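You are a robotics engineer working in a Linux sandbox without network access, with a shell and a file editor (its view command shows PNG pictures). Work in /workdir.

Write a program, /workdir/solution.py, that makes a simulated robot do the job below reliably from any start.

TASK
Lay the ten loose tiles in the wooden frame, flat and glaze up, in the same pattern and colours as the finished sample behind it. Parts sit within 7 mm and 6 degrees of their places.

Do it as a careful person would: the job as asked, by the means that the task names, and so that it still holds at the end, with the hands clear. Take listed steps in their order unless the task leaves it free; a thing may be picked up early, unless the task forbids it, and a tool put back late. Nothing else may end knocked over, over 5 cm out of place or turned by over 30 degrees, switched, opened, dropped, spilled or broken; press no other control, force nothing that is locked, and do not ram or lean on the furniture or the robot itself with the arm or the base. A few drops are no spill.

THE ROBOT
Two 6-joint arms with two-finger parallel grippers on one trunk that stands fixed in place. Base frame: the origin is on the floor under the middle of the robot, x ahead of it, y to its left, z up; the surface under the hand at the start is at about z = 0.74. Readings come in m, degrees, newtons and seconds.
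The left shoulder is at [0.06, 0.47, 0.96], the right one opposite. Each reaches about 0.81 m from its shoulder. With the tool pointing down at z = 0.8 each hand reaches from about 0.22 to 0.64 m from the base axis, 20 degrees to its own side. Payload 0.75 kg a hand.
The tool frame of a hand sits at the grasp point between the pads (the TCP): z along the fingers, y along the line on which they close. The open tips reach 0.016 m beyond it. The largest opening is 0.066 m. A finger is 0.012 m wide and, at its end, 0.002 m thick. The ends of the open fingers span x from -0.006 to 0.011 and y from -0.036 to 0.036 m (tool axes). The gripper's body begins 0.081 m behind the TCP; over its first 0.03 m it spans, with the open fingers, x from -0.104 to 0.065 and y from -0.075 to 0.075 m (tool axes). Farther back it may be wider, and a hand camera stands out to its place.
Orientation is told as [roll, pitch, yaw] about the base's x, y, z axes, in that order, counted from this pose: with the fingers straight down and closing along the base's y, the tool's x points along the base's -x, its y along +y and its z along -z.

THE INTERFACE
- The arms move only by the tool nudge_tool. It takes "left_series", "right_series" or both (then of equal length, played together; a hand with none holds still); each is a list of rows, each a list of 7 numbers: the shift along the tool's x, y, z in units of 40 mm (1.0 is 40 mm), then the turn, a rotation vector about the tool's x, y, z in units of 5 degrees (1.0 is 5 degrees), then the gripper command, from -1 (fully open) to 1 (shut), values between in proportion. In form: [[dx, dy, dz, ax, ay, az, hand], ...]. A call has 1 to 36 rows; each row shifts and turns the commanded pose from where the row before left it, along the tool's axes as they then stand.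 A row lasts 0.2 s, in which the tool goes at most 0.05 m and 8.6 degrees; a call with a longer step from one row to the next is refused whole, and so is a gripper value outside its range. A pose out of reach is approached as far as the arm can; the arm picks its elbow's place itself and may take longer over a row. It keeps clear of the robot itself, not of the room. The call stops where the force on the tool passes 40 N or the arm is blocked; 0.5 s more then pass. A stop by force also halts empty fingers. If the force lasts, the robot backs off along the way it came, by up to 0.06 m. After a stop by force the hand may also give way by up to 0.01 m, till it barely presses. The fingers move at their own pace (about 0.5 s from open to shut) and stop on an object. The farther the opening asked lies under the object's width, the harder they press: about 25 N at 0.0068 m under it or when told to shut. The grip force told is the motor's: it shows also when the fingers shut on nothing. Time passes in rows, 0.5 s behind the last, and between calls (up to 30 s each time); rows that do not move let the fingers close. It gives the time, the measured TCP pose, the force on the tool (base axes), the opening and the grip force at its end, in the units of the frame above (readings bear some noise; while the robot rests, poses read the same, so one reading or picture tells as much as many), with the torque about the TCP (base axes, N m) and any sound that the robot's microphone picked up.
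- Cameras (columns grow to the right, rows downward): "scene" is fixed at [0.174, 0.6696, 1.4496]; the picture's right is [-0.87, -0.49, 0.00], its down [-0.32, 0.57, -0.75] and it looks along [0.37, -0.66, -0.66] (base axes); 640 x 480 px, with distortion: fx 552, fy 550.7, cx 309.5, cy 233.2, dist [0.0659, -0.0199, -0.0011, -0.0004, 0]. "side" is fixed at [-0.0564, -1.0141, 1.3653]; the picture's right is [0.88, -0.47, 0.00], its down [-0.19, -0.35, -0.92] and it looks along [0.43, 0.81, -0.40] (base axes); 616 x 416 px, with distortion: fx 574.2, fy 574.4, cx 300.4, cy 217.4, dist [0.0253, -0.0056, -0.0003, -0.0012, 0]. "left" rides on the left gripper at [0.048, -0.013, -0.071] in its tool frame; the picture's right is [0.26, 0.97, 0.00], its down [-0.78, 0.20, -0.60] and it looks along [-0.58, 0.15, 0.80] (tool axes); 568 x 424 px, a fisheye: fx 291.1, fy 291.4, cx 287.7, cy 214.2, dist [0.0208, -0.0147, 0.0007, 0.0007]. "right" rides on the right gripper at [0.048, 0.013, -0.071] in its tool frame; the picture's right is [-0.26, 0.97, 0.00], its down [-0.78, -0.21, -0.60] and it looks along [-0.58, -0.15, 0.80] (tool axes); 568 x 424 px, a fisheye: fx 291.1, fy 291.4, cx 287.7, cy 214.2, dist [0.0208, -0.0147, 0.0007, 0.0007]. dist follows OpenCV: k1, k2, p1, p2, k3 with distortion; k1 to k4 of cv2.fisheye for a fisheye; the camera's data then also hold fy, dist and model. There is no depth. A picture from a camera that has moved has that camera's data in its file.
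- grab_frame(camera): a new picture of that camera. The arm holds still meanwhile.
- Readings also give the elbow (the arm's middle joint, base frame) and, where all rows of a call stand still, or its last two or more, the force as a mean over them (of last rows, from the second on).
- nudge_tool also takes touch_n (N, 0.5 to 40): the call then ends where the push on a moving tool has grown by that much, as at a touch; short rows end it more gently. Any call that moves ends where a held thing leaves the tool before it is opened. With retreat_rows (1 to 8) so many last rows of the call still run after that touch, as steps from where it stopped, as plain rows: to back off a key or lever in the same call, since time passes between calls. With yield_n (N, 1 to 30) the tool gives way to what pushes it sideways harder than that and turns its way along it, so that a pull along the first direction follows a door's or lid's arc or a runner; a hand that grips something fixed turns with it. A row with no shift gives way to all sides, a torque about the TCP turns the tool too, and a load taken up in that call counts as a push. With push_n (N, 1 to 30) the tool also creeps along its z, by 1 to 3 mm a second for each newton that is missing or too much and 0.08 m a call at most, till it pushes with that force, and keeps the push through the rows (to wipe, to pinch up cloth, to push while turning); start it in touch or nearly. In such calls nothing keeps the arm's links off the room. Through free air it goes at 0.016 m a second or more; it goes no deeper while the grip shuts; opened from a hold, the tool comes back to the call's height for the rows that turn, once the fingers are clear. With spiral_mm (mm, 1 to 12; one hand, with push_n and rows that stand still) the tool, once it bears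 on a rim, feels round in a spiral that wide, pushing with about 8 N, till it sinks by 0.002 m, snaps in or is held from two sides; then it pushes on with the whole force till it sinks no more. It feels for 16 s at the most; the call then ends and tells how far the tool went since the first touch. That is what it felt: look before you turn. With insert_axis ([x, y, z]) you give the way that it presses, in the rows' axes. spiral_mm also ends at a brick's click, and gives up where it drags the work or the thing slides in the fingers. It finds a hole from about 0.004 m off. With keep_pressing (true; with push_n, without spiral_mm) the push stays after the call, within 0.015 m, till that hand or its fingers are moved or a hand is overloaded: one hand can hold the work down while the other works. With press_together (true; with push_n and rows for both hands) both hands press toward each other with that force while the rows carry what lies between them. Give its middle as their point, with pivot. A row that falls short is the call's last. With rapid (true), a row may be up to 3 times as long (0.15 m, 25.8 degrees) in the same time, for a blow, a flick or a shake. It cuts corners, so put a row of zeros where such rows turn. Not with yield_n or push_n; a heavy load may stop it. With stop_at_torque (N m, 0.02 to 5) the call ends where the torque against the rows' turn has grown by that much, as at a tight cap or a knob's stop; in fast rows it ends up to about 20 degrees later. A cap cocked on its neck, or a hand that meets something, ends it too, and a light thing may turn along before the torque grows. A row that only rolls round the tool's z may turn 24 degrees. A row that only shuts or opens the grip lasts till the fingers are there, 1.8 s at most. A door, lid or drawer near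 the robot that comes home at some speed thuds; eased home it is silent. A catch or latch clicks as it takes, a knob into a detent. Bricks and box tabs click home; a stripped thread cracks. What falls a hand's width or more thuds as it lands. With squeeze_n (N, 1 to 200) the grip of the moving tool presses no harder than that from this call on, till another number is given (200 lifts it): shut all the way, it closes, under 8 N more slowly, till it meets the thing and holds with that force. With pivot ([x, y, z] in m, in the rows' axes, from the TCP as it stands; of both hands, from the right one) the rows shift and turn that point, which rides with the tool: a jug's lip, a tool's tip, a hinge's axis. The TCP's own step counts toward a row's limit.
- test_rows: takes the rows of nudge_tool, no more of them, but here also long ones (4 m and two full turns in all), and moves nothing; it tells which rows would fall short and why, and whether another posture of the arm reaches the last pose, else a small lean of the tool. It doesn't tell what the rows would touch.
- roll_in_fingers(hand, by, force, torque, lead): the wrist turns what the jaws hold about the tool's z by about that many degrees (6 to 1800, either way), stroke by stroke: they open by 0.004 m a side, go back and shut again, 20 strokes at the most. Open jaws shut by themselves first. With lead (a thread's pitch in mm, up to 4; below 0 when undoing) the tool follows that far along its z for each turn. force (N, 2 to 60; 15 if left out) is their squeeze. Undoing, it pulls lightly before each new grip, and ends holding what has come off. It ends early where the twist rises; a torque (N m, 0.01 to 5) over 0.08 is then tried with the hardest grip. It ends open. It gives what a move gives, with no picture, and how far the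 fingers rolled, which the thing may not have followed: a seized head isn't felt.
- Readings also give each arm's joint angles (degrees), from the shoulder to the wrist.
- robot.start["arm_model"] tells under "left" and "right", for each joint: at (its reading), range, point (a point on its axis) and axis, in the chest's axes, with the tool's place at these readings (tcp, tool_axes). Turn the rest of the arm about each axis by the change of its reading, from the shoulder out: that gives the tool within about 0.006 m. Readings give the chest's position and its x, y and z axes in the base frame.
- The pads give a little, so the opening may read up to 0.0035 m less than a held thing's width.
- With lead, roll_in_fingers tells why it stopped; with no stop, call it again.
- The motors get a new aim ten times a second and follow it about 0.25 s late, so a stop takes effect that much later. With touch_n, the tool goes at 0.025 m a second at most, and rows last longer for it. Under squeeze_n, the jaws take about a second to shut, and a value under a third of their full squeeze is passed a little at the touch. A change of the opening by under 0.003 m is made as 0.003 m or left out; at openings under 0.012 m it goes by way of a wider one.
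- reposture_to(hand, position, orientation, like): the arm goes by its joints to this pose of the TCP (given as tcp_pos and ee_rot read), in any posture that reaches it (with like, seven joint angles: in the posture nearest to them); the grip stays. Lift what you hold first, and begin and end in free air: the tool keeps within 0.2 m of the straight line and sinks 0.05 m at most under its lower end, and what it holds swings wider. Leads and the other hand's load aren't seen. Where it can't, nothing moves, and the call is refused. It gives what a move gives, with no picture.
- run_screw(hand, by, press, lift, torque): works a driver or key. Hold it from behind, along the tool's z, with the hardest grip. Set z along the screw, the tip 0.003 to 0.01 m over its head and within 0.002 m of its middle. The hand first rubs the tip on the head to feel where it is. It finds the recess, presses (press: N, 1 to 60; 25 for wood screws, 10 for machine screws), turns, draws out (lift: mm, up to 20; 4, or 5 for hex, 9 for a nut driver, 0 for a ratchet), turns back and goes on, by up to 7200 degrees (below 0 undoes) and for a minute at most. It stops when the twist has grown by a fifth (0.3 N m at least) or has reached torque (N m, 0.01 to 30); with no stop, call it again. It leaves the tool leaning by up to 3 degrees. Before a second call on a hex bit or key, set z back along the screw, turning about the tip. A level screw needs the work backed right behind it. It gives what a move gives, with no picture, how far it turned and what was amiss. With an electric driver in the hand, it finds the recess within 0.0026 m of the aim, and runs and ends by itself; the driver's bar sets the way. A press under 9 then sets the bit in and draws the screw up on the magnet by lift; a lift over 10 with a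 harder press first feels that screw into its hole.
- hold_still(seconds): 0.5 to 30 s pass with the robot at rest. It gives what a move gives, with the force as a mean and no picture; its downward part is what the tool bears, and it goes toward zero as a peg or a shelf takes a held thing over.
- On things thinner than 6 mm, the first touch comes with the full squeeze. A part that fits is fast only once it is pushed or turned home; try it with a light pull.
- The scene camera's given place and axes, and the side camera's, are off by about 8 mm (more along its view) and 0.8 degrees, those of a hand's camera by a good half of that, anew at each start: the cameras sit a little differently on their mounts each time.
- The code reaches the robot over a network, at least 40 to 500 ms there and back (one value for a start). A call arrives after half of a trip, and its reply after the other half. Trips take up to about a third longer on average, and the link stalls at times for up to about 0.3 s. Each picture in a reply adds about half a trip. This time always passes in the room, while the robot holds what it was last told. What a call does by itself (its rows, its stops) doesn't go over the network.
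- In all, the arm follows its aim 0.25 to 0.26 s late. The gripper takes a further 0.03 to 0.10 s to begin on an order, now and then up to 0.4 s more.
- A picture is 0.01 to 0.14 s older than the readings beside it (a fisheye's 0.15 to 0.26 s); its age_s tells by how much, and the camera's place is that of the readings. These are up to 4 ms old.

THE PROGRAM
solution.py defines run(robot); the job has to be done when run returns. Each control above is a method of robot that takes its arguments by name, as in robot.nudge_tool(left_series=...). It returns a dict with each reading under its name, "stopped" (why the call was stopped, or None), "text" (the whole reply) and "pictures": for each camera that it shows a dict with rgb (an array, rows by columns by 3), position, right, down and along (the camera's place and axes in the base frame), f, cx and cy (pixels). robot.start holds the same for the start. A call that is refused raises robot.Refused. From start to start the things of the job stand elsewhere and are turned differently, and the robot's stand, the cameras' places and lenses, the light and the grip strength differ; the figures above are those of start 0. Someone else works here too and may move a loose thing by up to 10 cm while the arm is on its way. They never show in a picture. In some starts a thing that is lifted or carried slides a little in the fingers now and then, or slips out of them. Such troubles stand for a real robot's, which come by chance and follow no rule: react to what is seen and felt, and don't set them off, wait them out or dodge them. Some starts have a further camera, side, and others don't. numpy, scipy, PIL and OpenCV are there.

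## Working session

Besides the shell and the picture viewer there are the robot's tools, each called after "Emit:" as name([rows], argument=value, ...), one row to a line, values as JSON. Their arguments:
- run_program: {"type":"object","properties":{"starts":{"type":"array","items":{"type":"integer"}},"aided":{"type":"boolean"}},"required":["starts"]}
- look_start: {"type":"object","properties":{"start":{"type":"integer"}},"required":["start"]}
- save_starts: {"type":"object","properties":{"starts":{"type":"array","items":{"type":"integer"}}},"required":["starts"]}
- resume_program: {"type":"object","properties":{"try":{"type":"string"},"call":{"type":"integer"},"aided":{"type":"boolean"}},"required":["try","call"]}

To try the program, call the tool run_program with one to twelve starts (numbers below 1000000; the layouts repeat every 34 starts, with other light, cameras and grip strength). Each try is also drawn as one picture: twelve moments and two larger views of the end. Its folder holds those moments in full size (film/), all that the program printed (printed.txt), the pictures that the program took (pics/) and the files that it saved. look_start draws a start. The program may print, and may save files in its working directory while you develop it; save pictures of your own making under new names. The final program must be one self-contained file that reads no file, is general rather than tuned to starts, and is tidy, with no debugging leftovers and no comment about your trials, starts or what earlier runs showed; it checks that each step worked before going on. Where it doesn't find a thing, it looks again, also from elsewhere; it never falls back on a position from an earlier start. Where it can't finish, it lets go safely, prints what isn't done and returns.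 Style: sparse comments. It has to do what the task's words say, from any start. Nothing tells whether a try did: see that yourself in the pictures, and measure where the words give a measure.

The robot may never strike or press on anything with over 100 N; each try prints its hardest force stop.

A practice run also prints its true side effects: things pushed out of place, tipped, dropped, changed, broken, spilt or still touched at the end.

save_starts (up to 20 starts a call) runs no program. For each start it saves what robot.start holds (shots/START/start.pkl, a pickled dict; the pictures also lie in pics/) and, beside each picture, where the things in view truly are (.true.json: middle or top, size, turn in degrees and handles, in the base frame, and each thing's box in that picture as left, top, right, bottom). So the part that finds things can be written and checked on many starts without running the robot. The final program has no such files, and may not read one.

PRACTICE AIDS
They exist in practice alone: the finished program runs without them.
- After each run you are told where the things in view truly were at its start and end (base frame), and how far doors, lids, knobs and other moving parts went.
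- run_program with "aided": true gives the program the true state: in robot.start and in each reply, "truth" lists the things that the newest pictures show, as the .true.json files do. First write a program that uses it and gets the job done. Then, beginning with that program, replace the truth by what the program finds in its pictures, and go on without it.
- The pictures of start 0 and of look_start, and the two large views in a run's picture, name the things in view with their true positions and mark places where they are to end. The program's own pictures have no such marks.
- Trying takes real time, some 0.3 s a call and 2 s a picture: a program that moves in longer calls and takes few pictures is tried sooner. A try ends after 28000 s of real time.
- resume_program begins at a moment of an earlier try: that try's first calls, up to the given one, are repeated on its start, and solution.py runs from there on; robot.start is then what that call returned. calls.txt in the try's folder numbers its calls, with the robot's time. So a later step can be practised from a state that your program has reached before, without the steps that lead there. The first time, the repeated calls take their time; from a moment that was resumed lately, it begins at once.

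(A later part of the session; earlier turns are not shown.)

```bash
cd /workdir/dev; ls -la . ../runs; cat build.sh; cat p1_base.py; cat p2_vision.py
```

```text
.:
total 712
drwxr-xr-x 4 agent agent   4096 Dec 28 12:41 .
drwxr-xr-x 8 agent agent   4096 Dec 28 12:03 ..
drwxr-xr-x 2 agent agent   4096 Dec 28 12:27 __pycache__
-rwxr-xr-x 1 agent agent    174 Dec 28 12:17 build.sh
-rw-r--r-- 1 agent agent   1843 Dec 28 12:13 cal1.py
-rw-r--r-- 1 agent agent   2151 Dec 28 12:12 cal2.py
-rw-r--r-- 1 agent agent    635 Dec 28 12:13 cal3.py
-rw-r--r-- 1 agent agent   1704 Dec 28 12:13 cal4.py
-rw-r--r-- 1 agent agent    837 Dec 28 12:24 chk1.py
-rw-r--r-- 1 agent agent    983 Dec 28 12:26 chk2.py
-rw-r--r-- 1 agent agent    882 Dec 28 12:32 chk3.py
-rw-r--r-- 1 agent agent   1547 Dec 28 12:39 col.py
-rw-r--r-- 1 agent agent   1416 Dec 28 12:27 dbg.py
-rw-r--r-- 1 agent agent   5516 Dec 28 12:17 e1.py
-rw-r--r-- 1 agent agent   7089 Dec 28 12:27 e2.py
-rw-r--r-- 1 agent agent   6646 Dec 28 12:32 e3.py
-rw-r--r-- 1 agent agent   2208 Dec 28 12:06 kin.py
-rw-r--r-- 1 agent agent    927 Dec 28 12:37 lib.py
-rw-r--r-- 1 agent agent    730 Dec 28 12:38 mkviews.py
-rw-r--r-- 1 agent agent    781 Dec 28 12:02 mont.py
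drwxr-xr-x 2 agent agent   4096 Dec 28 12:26 old
-rw-r--r-- 1 agent agent   3591 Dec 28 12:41 p1_base.py
-rw-r--r-- 1 agent agent  11099 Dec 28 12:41 p2_vision.py
-rw-r--r-- 1 agent agent  12102 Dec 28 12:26 p3_arm.py
-rw-r--r-- 1 agent agent   8345 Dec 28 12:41 p4_find.py
-rw-r--r-- 1 agent agent 521631 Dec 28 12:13 poses.pkl
-rw-r--r-- 1 agent agent    446 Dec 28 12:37 smp.py
-rw-r--r-- 1 agent agent    857 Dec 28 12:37 smp2.py
-rw-r--r-- 1 agent agent    788 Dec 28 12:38 smp3.py
-rw-r--r-- 1 agent agent    839 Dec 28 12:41 t_find.py
-rw-r--r-- 1 agent agent   2585 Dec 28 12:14 tips.py
-rw-r--r-- 1 agent agent    955 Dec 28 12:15 tips2.py
-rw-r--r-- 1 agent agent  30171 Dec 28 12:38 views.pkl
-rw-r--r-- 1 agent agent   7749 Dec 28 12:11 vis0.py

../runs:
total 40
drwxr-xr-x 10 agent agent 4096 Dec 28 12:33 .
drwxr-xr-x  8 agent agent 4096 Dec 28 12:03 ..
drwxr-xr-x  3 agent agent 4096 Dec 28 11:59 002_start1
drwxr-xr-x  4 agent agent 4096 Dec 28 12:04 004_start0
drwxr-xr-x  4 agent agent 4096 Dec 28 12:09 005_start0
drwxr-xr-x  4 agent agent 4096 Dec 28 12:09 005_start1
drwxr-xr-x  4 agent agent 4096 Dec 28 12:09 005_start8
drwxr-xr-x  4 agent agent 4096 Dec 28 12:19 006_start0
drwxr-xr-x  4 agent agent 4096 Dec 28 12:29 007_start0
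drwxr-xr-x  4 agent agent 4096 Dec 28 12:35 008_start0
#!/bin/bash
cd /workdir/dev; python3 - "$@" <<'PY'
import sys
open('/workdir/solution.py','w').write('\n\n\n'.join(open(f).read().strip('\n') for f in sys.argv[1:])+'\n')
PY
import itertools

import cv2
import numpy as np
from scipy.spatial.transform import Rotation

DEG = np.pi / 180
UP = np.array([0.0, 0.0, 1.0])
CORNERS = np.array(list(itertools.product((-1, 1), repeat=3)))

# The kit, in metres.
BOARD_Z, FLOOR_Z, RAIL_Z = 0.752, 0.764, 0.771
FRAME_OUT, FRAME_IN = 0.122, 0.1043
CELLS, PITCH, WIDTH, THICK = 4, 0.052, 0.050, 0.010
COLOURS = ("white", "yellow", "green", "blue")
PAINT = {  # top face, side face
    "wood": [(190, 163, 122), (130, 105, 75)],
    "rail": [(135, 78, 45), (80, 45, 25)],
    "floor": [(145, 143, 138), (100, 98, 95)],
    "white": [(232, 232, 229), (150, 147, 142)],
    "yellow": [(215, 172, 55), (170, 128, 42)],
    "green": [(88, 135, 98), (52, 80, 57)],
    "blue": [(48, 80, 140), (33, 46, 82)],
}
GLAZES = np.array([[0.16, 0.68], [-0.22, 0.04], [-0.30, -0.48]])  # chroma of the colours after white
WOOD = np.array([0.115, 0.22])
SAMPLE_SLOPE, SAMPLE_Z = 60 * DEG, 0.862

# The hand, in its tool frame. TIP lies between the fingers' lowest corners when the tool leans.
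TIP = np.array([0.0098, 0.0, 0.0157])
TOOL_DOWN = np.diag([-1.0, 1.0, -1.0])
OPEN = 0.066


def turn(v):
    return cv2.Rodrigues(np.asarray(v, float))[0]


def turn_of(R):
    return Rotation.from_matrix(R).as_rotvec()


def about_z(a):
    return turn([0, 0, a])


def heading(a):
    return np.array([np.cos(a), np.sin(a), 0.0])


def bearing(v):
    return np.arctan2(v[1], v[0])


def wrap(a, period=2 * np.pi):
    return (a + period / 2) % period - period / 2


def leaning(azimuth, lean):
    """Tool axes with the fingers leaning out toward azimuth and closing on a level line."""
    return about_z(azimuth) @ turn([0, -lean, 0]) @ TOOL_DOWN


def flat_root(shift, spin):
    """Root of the pose covariance of a thing that lies flat."""
    return np.eye(6)[:, [0, 1, 5]] * [shift, shift, spin]


def full_root(shift, spin):
    return np.diag([shift] * 3 + [spin] * 3)


class Body:
    """A rigid thing made of boxes, each (middle, half sizes, paint) in the thing's own axes."""

    def __init__(self, p, yaw, parts):
        self.p, self.R, self.parts = np.array(p, float), about_z(yaw), parts
        self.root, self.carrier = flat_root(0.003, 2 * DEG), None
        self.fit, self.shown, self.missed = 0.0, 0, 0

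    @property
    def yaw(self):
        return bearing(self.R[:, 0])

    @property
    def tilt(self):
        return np.arccos(min(self.R[2, 2], 1))


class Tile(Body):
    def __init__(self, p, yaw, colour, cells):
        self.cells, self.hues = cells, np.zeros(len(COLOURS))
        self.half = np.array([WIDTH + (cells - 1) * PITCH, WIDTH, THICK]) / 2
        super().__init__(p, yaw, [(np.zeros(3), self.half, colour)])

    @property
    def colour(self):
        return self.parts[0][2]

    def paint(self, hues):
        """Glare only ever pales a glaze, so the strongest hue seen counts."""
        self.hues = np.maximum(self.hues, hues)
        self.parts = [(np.zeros(3), self.half, COLOURS[self.hues.argmax()])]

    def corners(self):
        return self.p + (CORNERS * self.half) @ self.R.T


class Frame(Body):
    def __init__(self, p, yaw):
        backer, rail, band = (FLOOR_Z - BOARD_Z) / 2, (RAIL_Z - FLOOR_Z) / 2, (FRAME_OUT - FRAME_IN) / 2
        parts = [(-UP * backer, np.array([FRAME_OUT, FRAME_OUT, backer]), "floor")]
        for k in range(4):
            half = [FRAME_OUT, band, rail] if k % 2 else [band, FRAME_OUT, rail]
            parts.append((heading(k * np.pi / 2) * (FRAME_IN + band) + UP * rail, np.array(half), "rail"))
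        super().__init__([*p[:2], FLOOR_Z], yaw, parts)
TONE = np.array([[0.2, 0.2, 0.2], [0.8, -0.8, 0.0], [0.4, 0.4, -0.8]], np.float32).T


def tone(rgb):
    """Log brightness, red-green and yellow-blue: steps in these ignore gain and colour cast."""
    return np.log(np.asarray(rgb, np.float32) + 14) @ TONE


def sample(image, px, fill=0):
    px = px.astype(np.float32)
    return cv2.remap(image, px[..., 0], px[..., 1], cv2.INTER_LINEAR, borderValue=fill)


class View:
    def __init__(self, pic):
        self.rgb = np.asarray(pic["rgb"], np.float32)
        self.size = np.array(self.rgb.shape[1::-1])
        self.f = np.array([pic["f"], pic.get("fy", pic["f"])], float)
        self.c = np.array([pic["cx"], pic["cy"]], float)
        self.k = np.r_[np.asarray(pic.get("dist", []), float), np.zeros(5)][:5]
        self.fisheye = pic.get("model") == "fisheye"
        self.p = np.array(pic["position"], float)
        self.R = Rotation.from_matrix(np.array([pic["right"], pic["down"], pic["along"]]).T).as_matrix()
        soft = cv2.GaussianBlur(self.rgb, (0, 0), 1)
        top = soft.max(2)
        level = np.percentile(top, 75)
        robot = ((top < 0.3 * level) & (top - soft.min(2) < 0.09 * level)).astype(np.uint8)
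        robot = cv2.morphologyEx(robot, cv2.MORPH_OPEN, np.ones((7, 7), np.uint8))
        self.hidden = cv2.dilate(robot, np.ones((5, 5), np.uint8)).astype(np.float32)

    def pixels(self, points):
        x, y, z = np.moveaxis((points - self.p) @ self.R, -1, 0)
        k = self.k
        if self.fisheye:
            r = np.hypot(x, y) + 1e-12
            a = np.arctan2(r, z)
            s = np.minimum(a * a, 2.2)
            g = a * (1 + s * (k[0] + s * (k[1] + s * (k[2] + s * k[3])))) / r
            return np.stack([x * g, y * g], -1) * self.f + self.c
        z = np.maximum(z, 1e-3)
        x, y = x / z, y / z
        s = np.minimum(x * x + y * y, 1.5)
        g = 1 + s * (k[0] + s * (k[1] + s * k[4]))
        return np.stack([x * g + 2 * k[2] * x * y + k[3] * (s + 2 * x * x),
                         y * g + 2 * k[3] * x * y + k[2] * (s + 2 * y * y)], -1) * self.f + self.c

    def rays(self, px):
        K = np.array([[self.f[0], 0, self.c[0]], [0, self.f[1], self.c[1]], [0, 0, 1]])
        px = np.asarray(px, float).reshape(-1, 1, 2)
        flat = cv2.fisheye.undistortPoints(px, K, self.k[:4]) if self.fisheye else cv2.undistortPoints(px, K, self.k)
        d = np.c_[flat.reshape(-1, 2), np.ones(len(px))]
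        return d / np.linalg.norm(d, axis=1)[:, None] @ self.R.T

    def shows(self, points):
        px = self.pixels(points)
        inside = (px > 3).all(1) & (px < self.size - 4).all(1)
        return inside & (sample(self.hidden, px[None], 1)[0] == 0)


def cast(origin, rays, bodies):
    """Distance, body index, paint and glazing of the face that each ray hits first."""
    reach, who = np.full(len(rays), np.inf), np.full(len(rays), -1)
    paints, glazed = np.tile(np.array(PAINT["wood"][0], float), (len(rays), 1)), np.zeros(len(rays), bool)
    for i, body in enumerate(bodies):
        d = body.R.T @ rays.T
        d[np.abs(d) < 1e-9] = 1e-9
        for middle, half, paint in body.parts:
            centre, spread = (middle - (origin - body.p) @ body.R)[:, None] / d, half[:, None] / np.abs(d)
            near = centre - spread
            t = near.max(0)
            hit = (t < (centre + spread).min(0)) & (t > 0) & (t < reach)
            top = near[2, hit] == t[hit]
            reach[hit], who[hit], glazed[hit] = t[hit], i, top & (paint in COLOURS)
            paints[hit] = np.where(top[:, None], *PAINT[paint])
    return reach, who, paints, glazed


def outline(body, view, pitch):
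    """Points and directions along the edges of a body that face the camera, evenly spaced in the picture."""
    eye = (view.p - body.p) @ body.R
    middles, axes, lengths = [], [], []
    for middle, half, _ in body.parts:
        for axis, signs in itertools.product(range(3), CORNERS[:4, 1:]):
            out = np.insert(signs, axis, 0)
            if ((eye - middle - out * half) * out > 0).any():
                middles.append(middle + out * half)
                axes.append(axis)
                lengths.append(half[axis] - 0.002)
    if not middles:
        return np.zeros((0, 3)), np.zeros((0, 3))
    middles, ways = body.p + np.array(middles) @ body.R.T, body.R.T[axes]
    u = np.linspace(-1, 1, 17) * np.array(lengths)[:, None]
    px = view.pixels(middles[:, None] + u[..., None] * ways[:, None])
    runs = np.cumsum(np.minimum(np.linalg.norm(np.diff(px, axis=1, prepend=px[:, :1]), axis=2), 100), axis=1)
    counts = (runs[:, -1] / pitch + 0.6).astype(int)
    u = np.concatenate([np.interp((np.arange(n) + 0.5) / max(n, 1) * run[-1], run, v) for n, run, v in zip(counts, runs, u)])
    ways = np.repeat(ways, counts, axis=0)
    return np.repeat(middles, counts, axis=0) + u[:, None] * ways, ways


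class Edges:
    """Visible model edges of the chosen bodies, each point with its best matches across the edge."""

    def __init__(self, view, bodies, chosen, reach):
        self.count = 0
        parts = [outline(body, view, (7 if view.fisheye else 3.5) * (1.5 if reach > 30 else 1)) for body in chosen]
        owner = np.repeat([bodies.index(body) for body in chosen], [len(part[0]) for part in parts])
        if len(owner) < 4:
            return
        points, ways = np.concatenate(parts, axis=1)
        keep = view.shows(points)
        if keep.sum() < 4:
            return
        points, ways, owner = points[keep], ways[keep], owner[keep]
        px, distance = view.pixels(points), np.linalg.norm(points - view.p, axis=1)
        along = view.pixels(points + ways * 1e-4) - px
        along /= np.linalg.norm(along, axis=1)[:, None] + 1e-12
        normal = along[:, ::-1] * [1, -1]
        rays = np.vstack([view.rays(px - normal * 1.2), view.rays(px + normal * 1.2), (points - view.p) / distance[:, None]])
        depth, who, paints, glazed = (a.reshape(3, len(px), -1) for a in cast(view.p, rays, bodies))
        glared = np.where(glazed, 0.25 * paints + 0.75 * 235, paints)
        steps = np.array([tone(p[1]) - tone(p[0]) for p in (paints, glared)])
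        keep = (depth[2, :, 0] > distance - 0.0015) & (who[:2, :, 0] == owner).any(0) & (np.linalg.norm(steps[0], axis=1) > 0.1)
        if keep.sum() < 4:
            return
        self.points, self.owner, self.px, self.normal = (a[keep] for a in (points, owner, px, normal))
        self.count = len(self.points)
        self.match(view, along[keep], steps[:, keep], reach)
        self.slope = np.stack([((view.pixels(self.points + d * 1e-5) - self.px) * self.normal).sum(1) * 1e5
                               for d in np.eye(3)], 1)

    def match(self, view, along, steps, reach):
        u = np.arange(-reach - 3, reach + 3.1, 0.5)
        line = self.px[:, None] + u[None, :, None] * self.normal[:, None]
        profile = sum(sample(view.rgb, line + a * along[:, None]) for a in (-1.5, 0, 1.5)) / 3
        tones = tone(profile)
        sharp = np.linalg.norm(profile[:, 7:-5] - profile[:, 5:-7] + profile[:, 8:-4] - profile[:, 4:-8], axis=2)
        seen = (tones[:, 8:-4] + tones[:, 10:-2] - tones[:, 4:-8] - tones[:, 2:-10]) / 2
        strength = np.linalg.norm(seen, axis=2) + 1e-6
        score = 0.4 * np.clip(strength / 0.1 - 0.2, 0, 1)
        for step, trust in zip(steps, (1, 0.7)):
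            size = np.linalg.norm(step, axis=1)[:, None] + 1e-6
            agree = (seen * step[:, None]).sum(2) / (strength * size)
            score = np.maximum(score, trust * np.clip((agree - 0.35) / 0.5, 0, 1)
                               * np.clip(strength / (0.5 * np.maximum(size, 0.2)) - 0.15, 0, 1))
        peak = np.zeros_like(sharp, bool)
        peak[:, 1:-1] = (sharp[:, 1:-1] >= sharp[:, :-2]) & (sharp[:, 1:-1] > sharp[:, 2:])
        score = score * peak * np.clip(sharp / 25, 0, 1) * (sample(view.hidden, line, 1)[:, 6:-6] == 0)
        rows = np.arange(self.count)[:, None]
        best = np.argsort(-score, axis=1)[:, :4]
        i = np.clip(best, 1, sharp.shape[1] - 2)
        a, b, c = sharp[rows, i - 1], sharp[rows, i], sharp[rows, i + 1]
        self.offset = u[6:-6][i] + 0.5 * np.clip(0.5 * (a - c) / np.minimum(a - 2 * b + c, -1e-6), -1, 1)
        self.score = score[rows, best]

    def settle(self, J, centre, guesses, widths, weight=0.3):
        """Anneal from each guess toward the matches under a unit prior about centre; keep the best."""
        for width in widths:
            pull = self.nearness(guesses @ J.T, width)
            total = pull.sum(2)
            target = (pull * self.offset).sum(2) / (total + 1e-9)
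            total = total / (total + 0.25) * weight / max(width * width / 2, 0.6)
            info = (J.T * total[:, None]) @ J + np.eye(len(centre))
            guesses = np.linalg.solve(info, ((total * target) @ J + centre)[..., None])[..., 0]
        fits = self.nearness(guesses @ J.T, widths[-1]).max(2)
        best = (fits.sum(1) * weight - 0.25 * ((guesses - centre) ** 2).sum(1)).argmax()
        self.fit, self.info = fits[best], info[best]
        return guesses[best]

    def nearness(self, shifts, width):
        return self.score * np.exp(-0.5 * np.minimum(((self.offset - shifts[:, :, None]) / width) ** 2, 60))


def align(view, bodies, chosen, free, levels):
    """Shift and turn the view and the bodies named in free onto the picture's edges.

    free maps each to a 6 x k root of its pose covariance; levels are (reach in px, guesses).
    A body moves with its carrier. Returns the last edges, or None if none show.
    """
    rng = np.random.default_rng(0)
    ends = np.cumsum([0] + [root.shape[1] for root in free.values()])
    spans = {thing: slice(a, b) for thing, a, b in zip(free, ends, ends[1:])}
    moved, edges = np.zeros(ends[-1]), None
    for reach, tries in levels:
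        found = Edges(view, bodies, chosen, reach)
        if not found.count:
            break
        edges, columns = found, []
        for thing, root in free.items():
            rides = np.array([thing in (body, body.carrier) for body in bodies])[edges.owner] - float(thing is view)
            columns.append(np.c_[edges.slope, np.cross(edges.points - thing.p, edges.slope)] @ root * rides[:, None])
        J = np.hstack(columns)
        guesses = rng.normal(size=(tries, len(moved)))
        guesses[0] = 0
        guesses *= min(1.3, 0.45 * reach / (np.sqrt(((guesses @ J.T) ** 2).mean()) + 1e-9))
        step = edges.settle(J, -moved, guesses, np.geomspace(max(reach / 4, 1.3), max(reach / 25, 1.1), 9))
        moved += step
        for thing, root in free.items():
            twist = root @ step[spans[thing]]
            Q, pivot = turn(twist[3:]), thing.p
            for part in [thing] + [body for body in bodies if body.carrier is thing]:
                part.p, part.R = pivot + Q @ (part.p - pivot) + twist[:3], Q @ part.R
    if edges:
        spread = np.linalg.inv(edges.info)
        edges.moved = {thing: moved[span] for thing, span in spans.items()}
        edges.narrow = {thing: np.linalg.cholesky(spread[span, span]) for thing, span in spans.items()}
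    return edges
```

```bash
cd /workdir/dev; cat p3_arm.py
```

```text
class Unreachable(Exception):
    pass


class Friction:
    """Per joint, the reading minus the command: a usual part, a part of this posture, and one by direction."""

    DRIFT = np.array([0.05, 0.2, 0.2, 0.1, 0.1, 0.1]) * DEG
    NOISE = np.array([0.03, 0.05, 0.08, 0.45, 0.45, 0.45]) * DEG

    def __init__(self):
        self.parts = np.array([[0, 0.45, 0, 0, 0, 0], np.zeros(6), [-0.1, -0.75, -0.25, -0.1, -0.1, -0.1]]).T * DEG
        doubt = np.array([[0.05, 0.3, 0.2, 0.1, 0.1, 0.1], self.DRIFT / DEG, [0.05, 0.3, 0.15, 0.1, 0.1, 0.1]]).T * DEG
        self.doubt = doubt[:, :, None] ** 2 * np.eye(3)

    def lag(self, way, load):
        return (self.terms(way, load) * self.parts).sum(1)

    @staticmethod
    def terms(way, load):
        scale = np.array([1, load, 1, 1, 1, 1])
        return np.c_[scale, np.ones(6), way * scale]

    def travel(self, angle):
        keep = np.exp(-(angle + 0.3 * DEG) / (15 * DEG))
        self.parts[:, 1] *= keep
        self.doubt = self.doubt * np.outer([1, keep, 1], [1, keep, 1])
        self.doubt[:, 1, 1] += (1 - keep ** 2) * self.DRIFT ** 2

    def learn(self, way, load, lag, moved):
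        h = self.terms(way, load)
        pull = (self.doubt @ h[..., None])[..., 0]
        gain = pull / ((pull * h).sum(1) + self.NOISE ** 2)[:, None] * moved[:, None]
        self.parts += gain * np.clip(lag - self.lag(way, load), -DEG, DEG)[:, None]
        self.doubt -= gain[:, :, None] * pull[:, None]


class Arm:
    """One arm: its joint model, what the pictures have shown about that model's errors, and its moves."""

    # Joint offsets, camera mount shift and turn, shift of the arm's base.
    DOUBT = np.r_[np.array([1.5, 1, 1, 4, 2, 4]) * DEG, [0.005] * 3, [0.5 * DEG] * 3, 0.008, 0.008, 0.004]
    PLAY = np.r_[np.array([0.06, 0.06, 0.06, 0.15, 0.15, 0.15]) * DEG, np.zeros(9)]
    STRAIGHT = 14 * DEG

    def __init__(self, robot, name):
        self.robot, self.name = robot, name
        model = robot.start["arm_model"][name]
        self.joints = [i for i, (low, high) in enumerate(model["range"]) if high > low]
        axes, chest = np.array(robot.start["chest axes"]).T, np.array(robot.start["chest position"])
        self.zero = np.array(model["at"])[self.joints] * DEG
        self.limits = np.array(model["range"])[self.joints] * DEG
        self.pivots = np.array(model["point"])[self.joints] @ axes.T + chest
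        self.axes = np.array(model["axis"])[self.joints] @ axes.T
        self.axes /= np.linalg.norm(self.axes, axis=1)[:, None]
        self.home = (axes @ model["tcp"] + chest, Rotation.from_matrix(axes @ np.array(model["tool_axes"]).T).as_matrix())
        self.shoulder = self.pivots[1]
        self.side = np.sign(self.shoulder[1])
        self.hand = np.linalg.norm(self.home[0] - self.pivots[4])
        self.error, self.doubt = np.zeros(15), np.diag(self.DOUBT ** 2)
        self.friction, self.grip, self.way = Friction(), OPEN, np.ones(6)
        self.read(robot.start)
        self.command, self.aim = self.q, self.forward(self.q)[:2]
        view = View(robot.start["pictures"][name])
        self.mount = (self.aim[1].T @ (view.p - self.aim[0]), self.aim[1].T @ view.R)

    def forward(self, q):
        R, t, axes, pivots = np.eye(3), np.zeros(3), [], []
        for axis, pivot, angle in zip(self.axes, self.pivots, q - self.zero):
            axes.append(R @ axis)
            pivots.append(R @ pivot + t)
            Q = turn(axis * angle)
            t, R = t + R @ (pivot - Q @ pivot), R @ Q
        return R @ self.home[0] + t, R @ self.home[1], np.array(axes), np.array(pivots)

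    def pose(self, q=None, error=None):
        """True place of TIP, true tool axes, and their Jacobian."""
        error = self.error if error is None else error
        p, R, axes, pivots = self.forward((self.q if q is None else q) + error[:6])
        p = p + R @ TIP
        return p + error[12:], R, np.vstack([np.cross(axes, p - pivots).T, axes.T])

    @property
    def tip(self):
        return self.pose()[0]

    def camera(self, error=None):
        error = self.error if error is None else error
        p, R, _ = self.pose(error=error)
        return p + R @ (self.mount[0] + error[6:9] - TIP), R @ turn(error[9:12]) @ self.mount[1]

    def camera_slope(self):
        p, R = self.camera()
        moved = [self.camera(self.error + 1e-5 * d) for d in np.eye(15)]
        return np.array([np.r_[a - p, turn_of(B @ R.T)] for a, B in moved]).T * 1e5

    def refine(self, q, p, R, stiffness):
        """Joint readings near q for which the TCP reads as this pose."""
        scale = np.array([6.0] * 3 + [1.0] * 3)
        here, Q, axes, pivots = self.forward(q)
        J = np.vstack([np.cross(axes, here - pivots).T, axes.T]) * scale[:, None]
        return q + np.linalg.solve(J.T @ J + stiffness * np.eye(6), J.T @ (np.r_[p - here, turn_of(R @ Q.T)] * scale))

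    def read(self, state):
        self.state, self.gap = state, state[self.name + "_finger_gap"]
        R = Rotation.from_euler("xyz", state[self.name + "_ee_rot"], degrees=True).as_matrix() @ TOOL_DOWN
        self.q = self.refine(np.array(state[self.name + "_joint angles"])[self.joints] * DEG, state[self.name + "_tcp_pos"], R, 1)

    def stretch(self, tip, R):
        """Distance from shoulder to wrist that this pose needs."""
        return np.linalg.norm(tip - self.error[12:] - R @ (TIP + UP * self.hand) - self.shoulder)

    def approach(self, tip, R, q, free):
        """Set the free joints for the tip's place first and the tool's turn second."""
        q, weight = q.copy(), np.array([1.0] * 3 + [0.02 if len(free) > 3 else 0] * 3)
        for _ in range(40):
            p, Q, J = self.pose(q)
            miss = np.r_[tip - p, turn_of(R @ Q.T)] * weight
            for joints in (free, [j for j in free if j != 2]):
                A, step = J[:, joints] * weight[:, None], np.zeros(6)
                step[joints] = np.linalg.solve(A.T @ A + 1e-8 * np.eye(len(joints)), A.T @ miss)
                if q[2] > self.STRAIGHT or step[2] > 0:
                    break
            q += step * min(1, 0.4 / (np.abs(step).max() + 1e-12))
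            q[2] = max(q[2], self.STRAIGHT)
            if np.abs(step).max() < 1e-4:
                break
        return q

    def postures(self, tip, R):
        """The joint readings, for either bend of the wrist, that truly give this pose."""
        wrist = tip - R @ (TIP + UP * self.hand) - self.shoulder - self.error[12:]
        q = np.array([-self.side * bearing(wrist), 35 * DEG, 80 * DEG, 0, 0, 0]) - self.error[:6]
        for _ in range(12):
            _, _, axes, pivots = self.forward(q + self.error[:6])
            J = np.cross(axes[:3], pivots[4] - pivots[:3]).T
            step = np.linalg.solve(J.T @ J + 1e-7 * np.eye(3), J.T @ (wrist + self.shoulder - pivots[4]))
            q[:3] += step * min(1, 0.5 / (np.abs(step).max() + 1e-12))
            q[2] = max(q[2], self.STRAIGHT)
        _, Q, axes, _ = self.forward(q + self.error[:6])
        side = np.cross(axes[3], axes[4])
        basis = np.array([axes[3], axes[4], side]).T
        M = basis.T @ R @ Q.T @ basis
        found = []
        for sign in (1, -1):
            bend = [np.arctan2(sign * M[1, 0], -sign * M[2, 0]), sign * np.arccos(np.clip(M[0, 0], -1, 1)),
                    np.arctan2(sign * M[0, 1], sign * M[0, 2])]
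            goal = wrap(self.approach(tip, R, q + np.r_[0, 0, 0, bend], list(range(6))))
            p, Q1, _ = self.pose(goal)
            within = np.abs(goal - self.limits.mean(1)) < np.ptp(self.limits, axis=1) / 2 - 5 * DEG
            if within.all() and np.linalg.norm(p - tip) < 0.001 and np.linalg.norm(turn_of(Q1 @ R.T)) < 2 * DEG:
                found.append(goal)
        return found

    def route(self, points, R, step=0.025):
        """Joint targets that take the tip along straight lines while the tool turns evenly to R."""
        p, R0, _ = self.pose()
        points = np.array([p, *points])
        lengths = np.r_[0, np.cumsum(np.linalg.norm(np.diff(points, axis=0), axis=1) + 1e-9)]
        swing = turn_of(R @ R0.T)
        best = None
        for goal in self.postures(points[-1], R):
            n = int(max(lengths[-1] / step, np.abs(goal - self.q).max() / (8 * DEG))) + 1
            path, q, worst = [], self.q.copy(), 0
            for s in np.arange(1, n) / n:
                tip, Q = np.array([np.interp(s * lengths[-1], lengths, c) for c in points.T]), turn(swing * s) @ R0
                q = q.copy()
                q[3] = self.q[3] + (goal[3] - self.q[3]) * s
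                q = self.approach(tip, Q, q, [0, 1, 2, 4, 5])
                worst = max(worst, np.linalg.norm(turn_of(self.pose(q)[1] @ Q.T)))
                path.append(q)
            if np.abs(q - goal).max() > 40 * DEG:
                path = [self.approach(np.array([np.interp(s * lengths[-1], lengths, c) for c in points.T]), R,
                                      self.q + (goal - self.q) * s, [0, 1, 2]) for s in np.arange(1, n) / n]
                worst += 60 * DEG
            cost = worst + 0.03 * np.abs(goal - self.q).max() + 0.3 * max(abs(goal[3]) - 100 * DEG, 0)
            if best is None or cost < best[0]:
                best = cost, path + [goal]
        if best is None:
            raise Unreachable
        return best[1]

    def send(self, commands, **options):
        """Play joint commands as rows of tool steps, splitting any that are too long."""
        squeeze = float(np.clip(1 - 2 * self.grip / OPEN, -1, 1))
        rows = []
        for command in commands:
            (p, R), (p1, R1) = self.aim, self.forward(command)[:2]
            spin = turn_of(R.T @ R1)
            n = int(max(np.linalg.norm(p1 - p) / 0.045, np.linalg.norm(spin) / (8 * DEG))) + 1
            for _ in range(n):
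                rows.append([*map(float, np.r_[R.T @ (p1 - p) / 0.04, spin / (5 * DEG)] / n), squeeze])
                R = R @ turn(spin / n)
            self.command, self.aim = command, (p1, R1)
        while rows:
            self.read(self.robot.nudge_tool(**{self.name + "_series": rows[:36]}, **options))
            rows = rows[36:]
            if self.state["stopped"]:
                self.command, self.aim = self.q, self.forward(self.q)[:2]
                return False
        return True

    def load(self, q):
        return np.linalg.norm((self.forward(q)[3][4] - self.shoulder)[:2]) / 0.55

    def follow(self, path, free=True, **options):
        """Run through joint targets, leading each joint by its friction, and learn that friction in free air."""
        travel = np.abs(path[-1] - self.q).max()
        self.friction.travel(np.abs(path[-1] - self.q)[:3].max())
        self.doubt = self.doubt + np.diag(self.PLAY ** 2) * min(1, 0.1 + travel / (20 * DEG))
        commands, before, lag, moved = [], self.q, self.q - self.command, np.zeros(6, bool)
        for q in path:
            moves = np.abs(q - before) > 0.03 * DEG
            self.way, moved = np.where(moves, np.sign(q - before), self.way), moved | moves
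            lag = np.where(moves, self.friction.lag(self.way, self.load(q)), lag)
            commands.append(q - lag)
            before = np.where(moves, q, before)
        start = self.q
        done = self.send(commands + commands[-1:], **options)
        if done and free:
            self.friction.learn(self.way, self.load(self.q), self.q - self.command, moved)
        self.trace = (start, path[-1], self.command, self.q, self.way.copy(), moved, free, self.load(self.q))
        return done

    def go(self, tip, R, step=0.025, **options):
        return self.follow(self.route([tip], R, step), **options)

    def shift(self, tip, step=0.006, **options):
        """Move the tip a short way with the wrist at rest, as its joints stick and slip."""
        p, R, _ = self.pose()
        n = int(np.linalg.norm(tip - p) / step) + 1
        return self.follow([self.approach(p + (tip - p) * k / n, R, self.q, [0, 1, 2]) for k in range(1, n + 1)], **options)

    def fingers(self, opening, **options):
        self.grip = opening
        return self.send([self.command], **options)
```

```bash
cd /workdir/dev; cat p4_find.py; cat lib.py; cat dbg.py
```

```text
def grid(a, b):
    return np.stack(np.meshgrid(a, b, indexing="ij"), -1).reshape(-1, 2)


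def visible_tones(view, bodies, points):
    distance = np.linalg.norm(points - view.p, axis=1)
    clear = view.shows(points) & (cast(view.p, (points - view.p) / distance[:, None], bodies)[0] > distance - 0.002)
    return tone(sample(view.rgb, view.pixels(points)[None])[0])[clear]


def wood_tone(view, bodies, frame):
    """The board's tone, which serves as the picture's white balance; None if little of it shows."""
    flat = grid(np.linspace(-0.13, 0.13, 14), np.linspace(-0.4, 0.4, 40))
    tones = visible_tones(view, bodies, frame.p + np.c_[flat, np.full(len(flat), BOARD_Z - FLOOR_Z)] @ frame.R.T)
    return np.median(tones, 0) if len(tones) > 30 else None


def hues_of(chroma):
    """How much of each glaze's colour a chroma shows; white gets a fixed share."""
    size = np.linalg.norm(GLAZES, axis=1)
    along = chroma @ GLAZES.T / size
    across = np.sqrt(np.maximum((chroma ** 2).sum(-1)[..., None] - along ** 2, 0))
    return np.insert(np.clip((along - across) / size, 0, 1), 0, 0.36, axis=-1)


def tile_hues(view, bodies, tile, wood):
    """Hues of a tile's top and of those sides that show large enough, and the top's tone."""
    flat = grid(np.linspace(-0.75, 0.75, 7), np.linspace(-0.75, 0.75, 5))
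    top = visible_tones(view, bodies, tile.p + (np.c_[flat, np.ones(len(flat))] * tile.half) @ tile.R.T)
    if len(top) < 12:
        return hues_of(np.zeros(2)), None
    hues = np.percentile(hues_of(top[:, 1:] - wood[1:] + WOOD), 60, axis=0)
    for k in range(4):
        line = heading(k * np.pi / 2) + np.linspace(-0.7, 0.7, 9)[:, None] * heading((k + 1) * np.pi / 2)
        line = tile.p + (line * tile.half + UP * 0.001) @ tile.R.T
        side = visible_tones(view, bodies, line)
        if len(side) > 6 and np.linalg.norm(view.pixels(line[4]) - view.pixels(line[4] + UP * THICK)) > 9:
            hues = np.maximum(hues, 0.6 * hues_of(np.median(side, 0)[1:] - wood[1:] + WOOD))
    return hues, np.median(top, 0)


def edge_maps(view, centre, yaw, span, cell, length):
    """Tone steps across x and across y, averaged along that length, on a level plane seen from above."""
    n, k = int(2 * span / cell) | 1, int(length / cell) | 1
    u = (np.arange(n) - n // 2) * cell
    px = view.pixels(centre + np.c_[grid(u, u), np.zeros(n * n)] @ about_z(yaw).T).reshape(n, n, 2)
    tones, hidden = tone(sample(cv2.GaussianBlur(view.rgb, (0, 0), 0.7), px)), sample(view.hidden, px, 1)
    for angle in np.arange(0, 90, 5):
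        M = cv2.getRotationMatrix2D((n // 2, n // 2), -float(angle), 1)
        turned, blind = cv2.warpAffine(tones, M, (n, n)), cv2.warpAffine(hidden, M, (n, n), borderValue=1)
        maps = []
        for axis, box in enumerate(((k, 1), (1, k))):
            step = sum(np.roll(turned, -d, axis) - np.roll(turned, d, axis) for d in (1, 2)) / 2
            maps.append(cv2.blur(step * (cv2.blur(blind, (5, 5)) < 0.01)[..., None], box))
        yield yaw + angle * DEG, maps


def peaks(score, least, yaw, centre, cell):
    spots = np.argwhere((score > least) & (score == cv2.dilate(score, np.ones((15, 15), np.uint8))))
    return [(score[i, j], centre + about_z(yaw) @ [(i - len(score) // 2) * cell, (j - len(score) // 2) * cell, 0])
            for i, j in spots]


def frame_in(view, centre, span):
    """The best fitting frame within that span of a place, or None."""
    cell, found, centre = 0.004, [], np.r_[centre[:2], RAIL_Z]
    step = tone(PAINT["rail"][0]) - tone(PAINT["floor"][0])
    inner, outer = round(FRAME_IN / cell), round(FRAME_OUT / cell)
    for yaw, maps in edge_maps(view, centre, 0, span + FRAME_OUT, cell, 0.18):
        sides = []
        for axis, sign in itertools.product((0, 1), (1, -1)):
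            inward = cv2.dilate(sign * maps[axis] @ step, np.ones((3, 3), np.uint8))
            outward = cv2.dilate(-sign * maps[axis] @ step, np.ones((3, 3), np.uint8))
            sides.append(np.clip(np.minimum(np.roll(inward, -sign * inner, axis), 1.5 * np.roll(outward, -sign * outer, axis))
                                 / (step @ step), 0, 0.8))
        found += [(*spot, yaw) for spot in peaks(np.mean(sides, 0), 0.2, yaw, centre, cell)]
    best = None
    for _, p, yaw in sorted(found, key=lambda spot: -spot[0])[:4]:
        frame = Frame(p, wrap(yaw, np.pi / 2))
        edges = align(view, [frame], [frame], {frame: flat_root(0.005, 3 * DEG)}, ((10, 10), (4, 1), (3, 1)))
        if edges and edges.count > 80:
            frame.fit, frame.shown = edges.fit.mean(), edges.count
            if best is None or frame.fit > best.fit:
                best = frame
    return best


def tile_spots(view, centre, span, height):
    """Places, turns and cell counts where the view shows the outline of a tile's top at that height."""
    cell, found, centre = 0.0025, [], np.r_[centre[:2], height]
    half = round(WIDTH / 2 / cell)
    for yaw, maps in edge_maps(view, centre, 0, span, cell, 0.036):
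        steps = [np.tanh(np.sqrt(np.einsum("ijk,ijk->ij", m, m)) / 0.17) for m in maps]
        shapes = [(1, yaw, 0, [np.roll(steps[axis], d, axis) for axis in (0, 1) for d in (half, -half)])]
        for axis in (0, 1):
            sides = [np.roll(steps[axis], d, axis) for d in (2 * half, -2 * half)]
            sides += [np.roll(steps[1 - axis], (d, e), (0, 1)) for d in (half, -half) for e in (half, -half)]
            shapes.append((2, yaw + axis * np.pi / 2, 0.5 * steps[axis], sides))
        inside = 0.3 * np.maximum(*steps)
        for cells, long_way, seam, sides in shapes:
            score = (np.mean(sides, 0) + np.min(sides, 0)) / 2 - np.maximum(seam, inside)
            found += [(*spot, long_way, cells) for spot in peaks(score, 0.38, yaw, centre, cell)]
    kept = []
    for spot in sorted(found, key=lambda spot: -spot[0]):
        if all(np.linalg.norm(spot[1] - other[1]) > 0.012 or spot[3] != other[3] for other in kept):
            kept.append(spot)
    return kept[:24]


def read_sample(view, frame):
    """Hues of the sample's cells and the strength of the seams below and right of them; None if not in view."""
    def spread(u, v, yaw):
        return (u[..., None] * np.array([np.cos(SAMPLE_SLOPE), 0, np.sin(SAMPLE_SLOPE)])
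                + v[..., None] * np.array([0.0, 1.0, 0.0])) @ about_z(yaw).T

    tones = tone(cv2.GaussianBlur(view.rgb, (0, 0), 0.7))
    steep = np.sqrt(sum((cv2.Sobel(tones, -1, *d) ** 2).sum(2) for d in ((1, 0), (0, 1))))
    steep = cv2.GaussianBlur(np.tanh(steep / 0.3) * (1 - view.hidden), (0, 0), 1)
    middles = ((CELLS - 1) / 2 - np.arange(CELLS)) * PITCH
    lines, runs = (CELLS / 2 - np.arange(CELLS + 1)) * PITCH, (middles[:, None] + [-0.012, 0.012]).ravel()
    on, off = (np.vstack([grid(a, runs), grid(runs, a)]) for a in (lines, middles))
    weights = np.r_[np.full(len(on), 1 / len(on)), np.full(len(off), -1 / len(off))]
    centre, yaw = np.r_[frame.p[:2] + [0.25, 0], SAMPLE_Z], 0
    for shifts, spins in ((grid(np.arange(-0.08, 0.081, 0.006), np.arange(-0.15, 0.151, 0.004)), np.arange(-12, 13, 4)),
                          (grid(*[np.arange(-0.006, 0.007, 0.0015)] * 2), np.arange(-3, 3.1, 1))):
        centres, turns = centre + np.c_[shifts, np.zeros(len(shifts))], yaw + spins * DEG
        scores = np.array([sample(steep, view.pixels(centres[:, None] + spread(*np.vstack([on, off]).T, a))) @ weights
                           for a in turns])
        i, j = np.unravel_index(scores.argmax(), scores.shape)
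        centre, yaw = centres[j], turns[i]
    cells = grid(middles, middles)[:, None] + grid(*[np.linspace(-0.016, 0.016, 4)] * 2)
    cells = centre + spread(cells[..., 0], cells[..., 1], yaw)
    if scores.max() < 0.35 or view.shows(cells.reshape(-1, 3)).mean() < 0.97:
        return None
    chroma = sample(tones, view.pixels(cells))[..., 1:]
    plain = np.median(chroma, axis=1)
    white = plain[np.linalg.norm(plain, axis=1).argmin()]
    seams = [[sample(steep, view.pixels(centre + spread(*(grid(middles, middles) + side).T, yaw))[None])[0]
              for side in sides] for sides in ([(-PITCH / 2, d) for d in (-0.015, 0, 0.015)],
                                               [(d, -PITCH / 2) for d in (-0.015, 0, 0.015)])]
    return np.median(hues_of(chroma - white), axis=1), np.median(seams, axis=1), scores.max(), centre, yaw
import pickle,json,time,os,sys
for f in('p1_base.py','p2_vision.py','p3_arm.py','p4_find.py'):
    if os.path.exists('/workdir/dev/'+f): exec(compile(open('/workdir/dev/'+f).read(),f,'exec'))
from dbg import overlay
np.set_printoptions(precision=2,suppress=True,linewidth=200)
COLS=['green','blue','white','white','green','white','green','yellow','blue','yellow']
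def load(s): return pickle.load(open('/workdir/shots/%d/start.pkl'%s,'rb'))
def true_world(s):
    best=None
    for c in('scene','side','left','right'):
        f='/workdir/shots/%d/pics/000_%s.true.json'%(s,c)
        if not os.path.exists(f): continue
        T=json.load(open(f))['things']; t=[x for x in T if x['name'] in('oblong tile','square tile')]; fr=[x for x in T if x['name']=='wooden frame']
        if len(t)==10 and fr: return [Tile(x['centre'],x['yaw']*DEG,c,1+(x['size'][0]>0.07)) for x,c in zip(t,COLS)],Frame(fr[0]['centre'],0)
    return None
import numpy as np, cv2, pickle
class Rec:
    """logs calls"""
    def __init__(s,robot): s._r=robot; s.start=robot.start; s.Refused=robot.Refused; s.truth=robot.start.get('truth'); s.f=open('log.txt','w'); s.n=0; s.clock=0
    def __getattr__(s,k):
        if k.startswith('__'): raise AttributeError(k)
        fn=getattr(s._r,k)
        def call(**a):
            r=fn(**a); s.n+=1
            if r.get('truth'): s.truth=r['truth']
            if r.get('clock'): s.clock=r['clock']
            if r.get('stopped'): s.log('STOP',r['stopped'])
            for l in r.get('text','').split('\n'):
                if 'sound' in l.lower() or 'heard' in l.lower(): s.log('SOUND',l)
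            return r
        return call
    def __getstate__(s): return {}
    def log(s,*a):
        print('[%d %.0fs]'%(s.n,s.clock),*[np.round(x.astype(float),1 if np.abs(x).max()>30 else 2).tolist() if isinstance(x,np.ndarray) else (round(float(x),2) if isinstance(x,(float,np.floating)) else x) for x in a],file=s.f,flush=True)
def overlay(view,e,name,k=1):
    im=cv2.resize(view.rgb.astype(np.uint8),None,fx=k,fy=k,interpolation=cv2.INTER_CUBIC)
    if e is not None and e.count:
        for p,f in zip(e.px,e.fit):
            cv2.circle(im,tuple(int(round(v*8)) for v in((p+.5)*k-.5)),10,(0,255,0) if f>0.3 else(255,0,0),-1,cv2.LINE_AA,3)
    if name: cv2.imwrite(name,im[:,:,::-1],[cv2.IMWRITE_JPEG_QUALITY,85])
    return im
```

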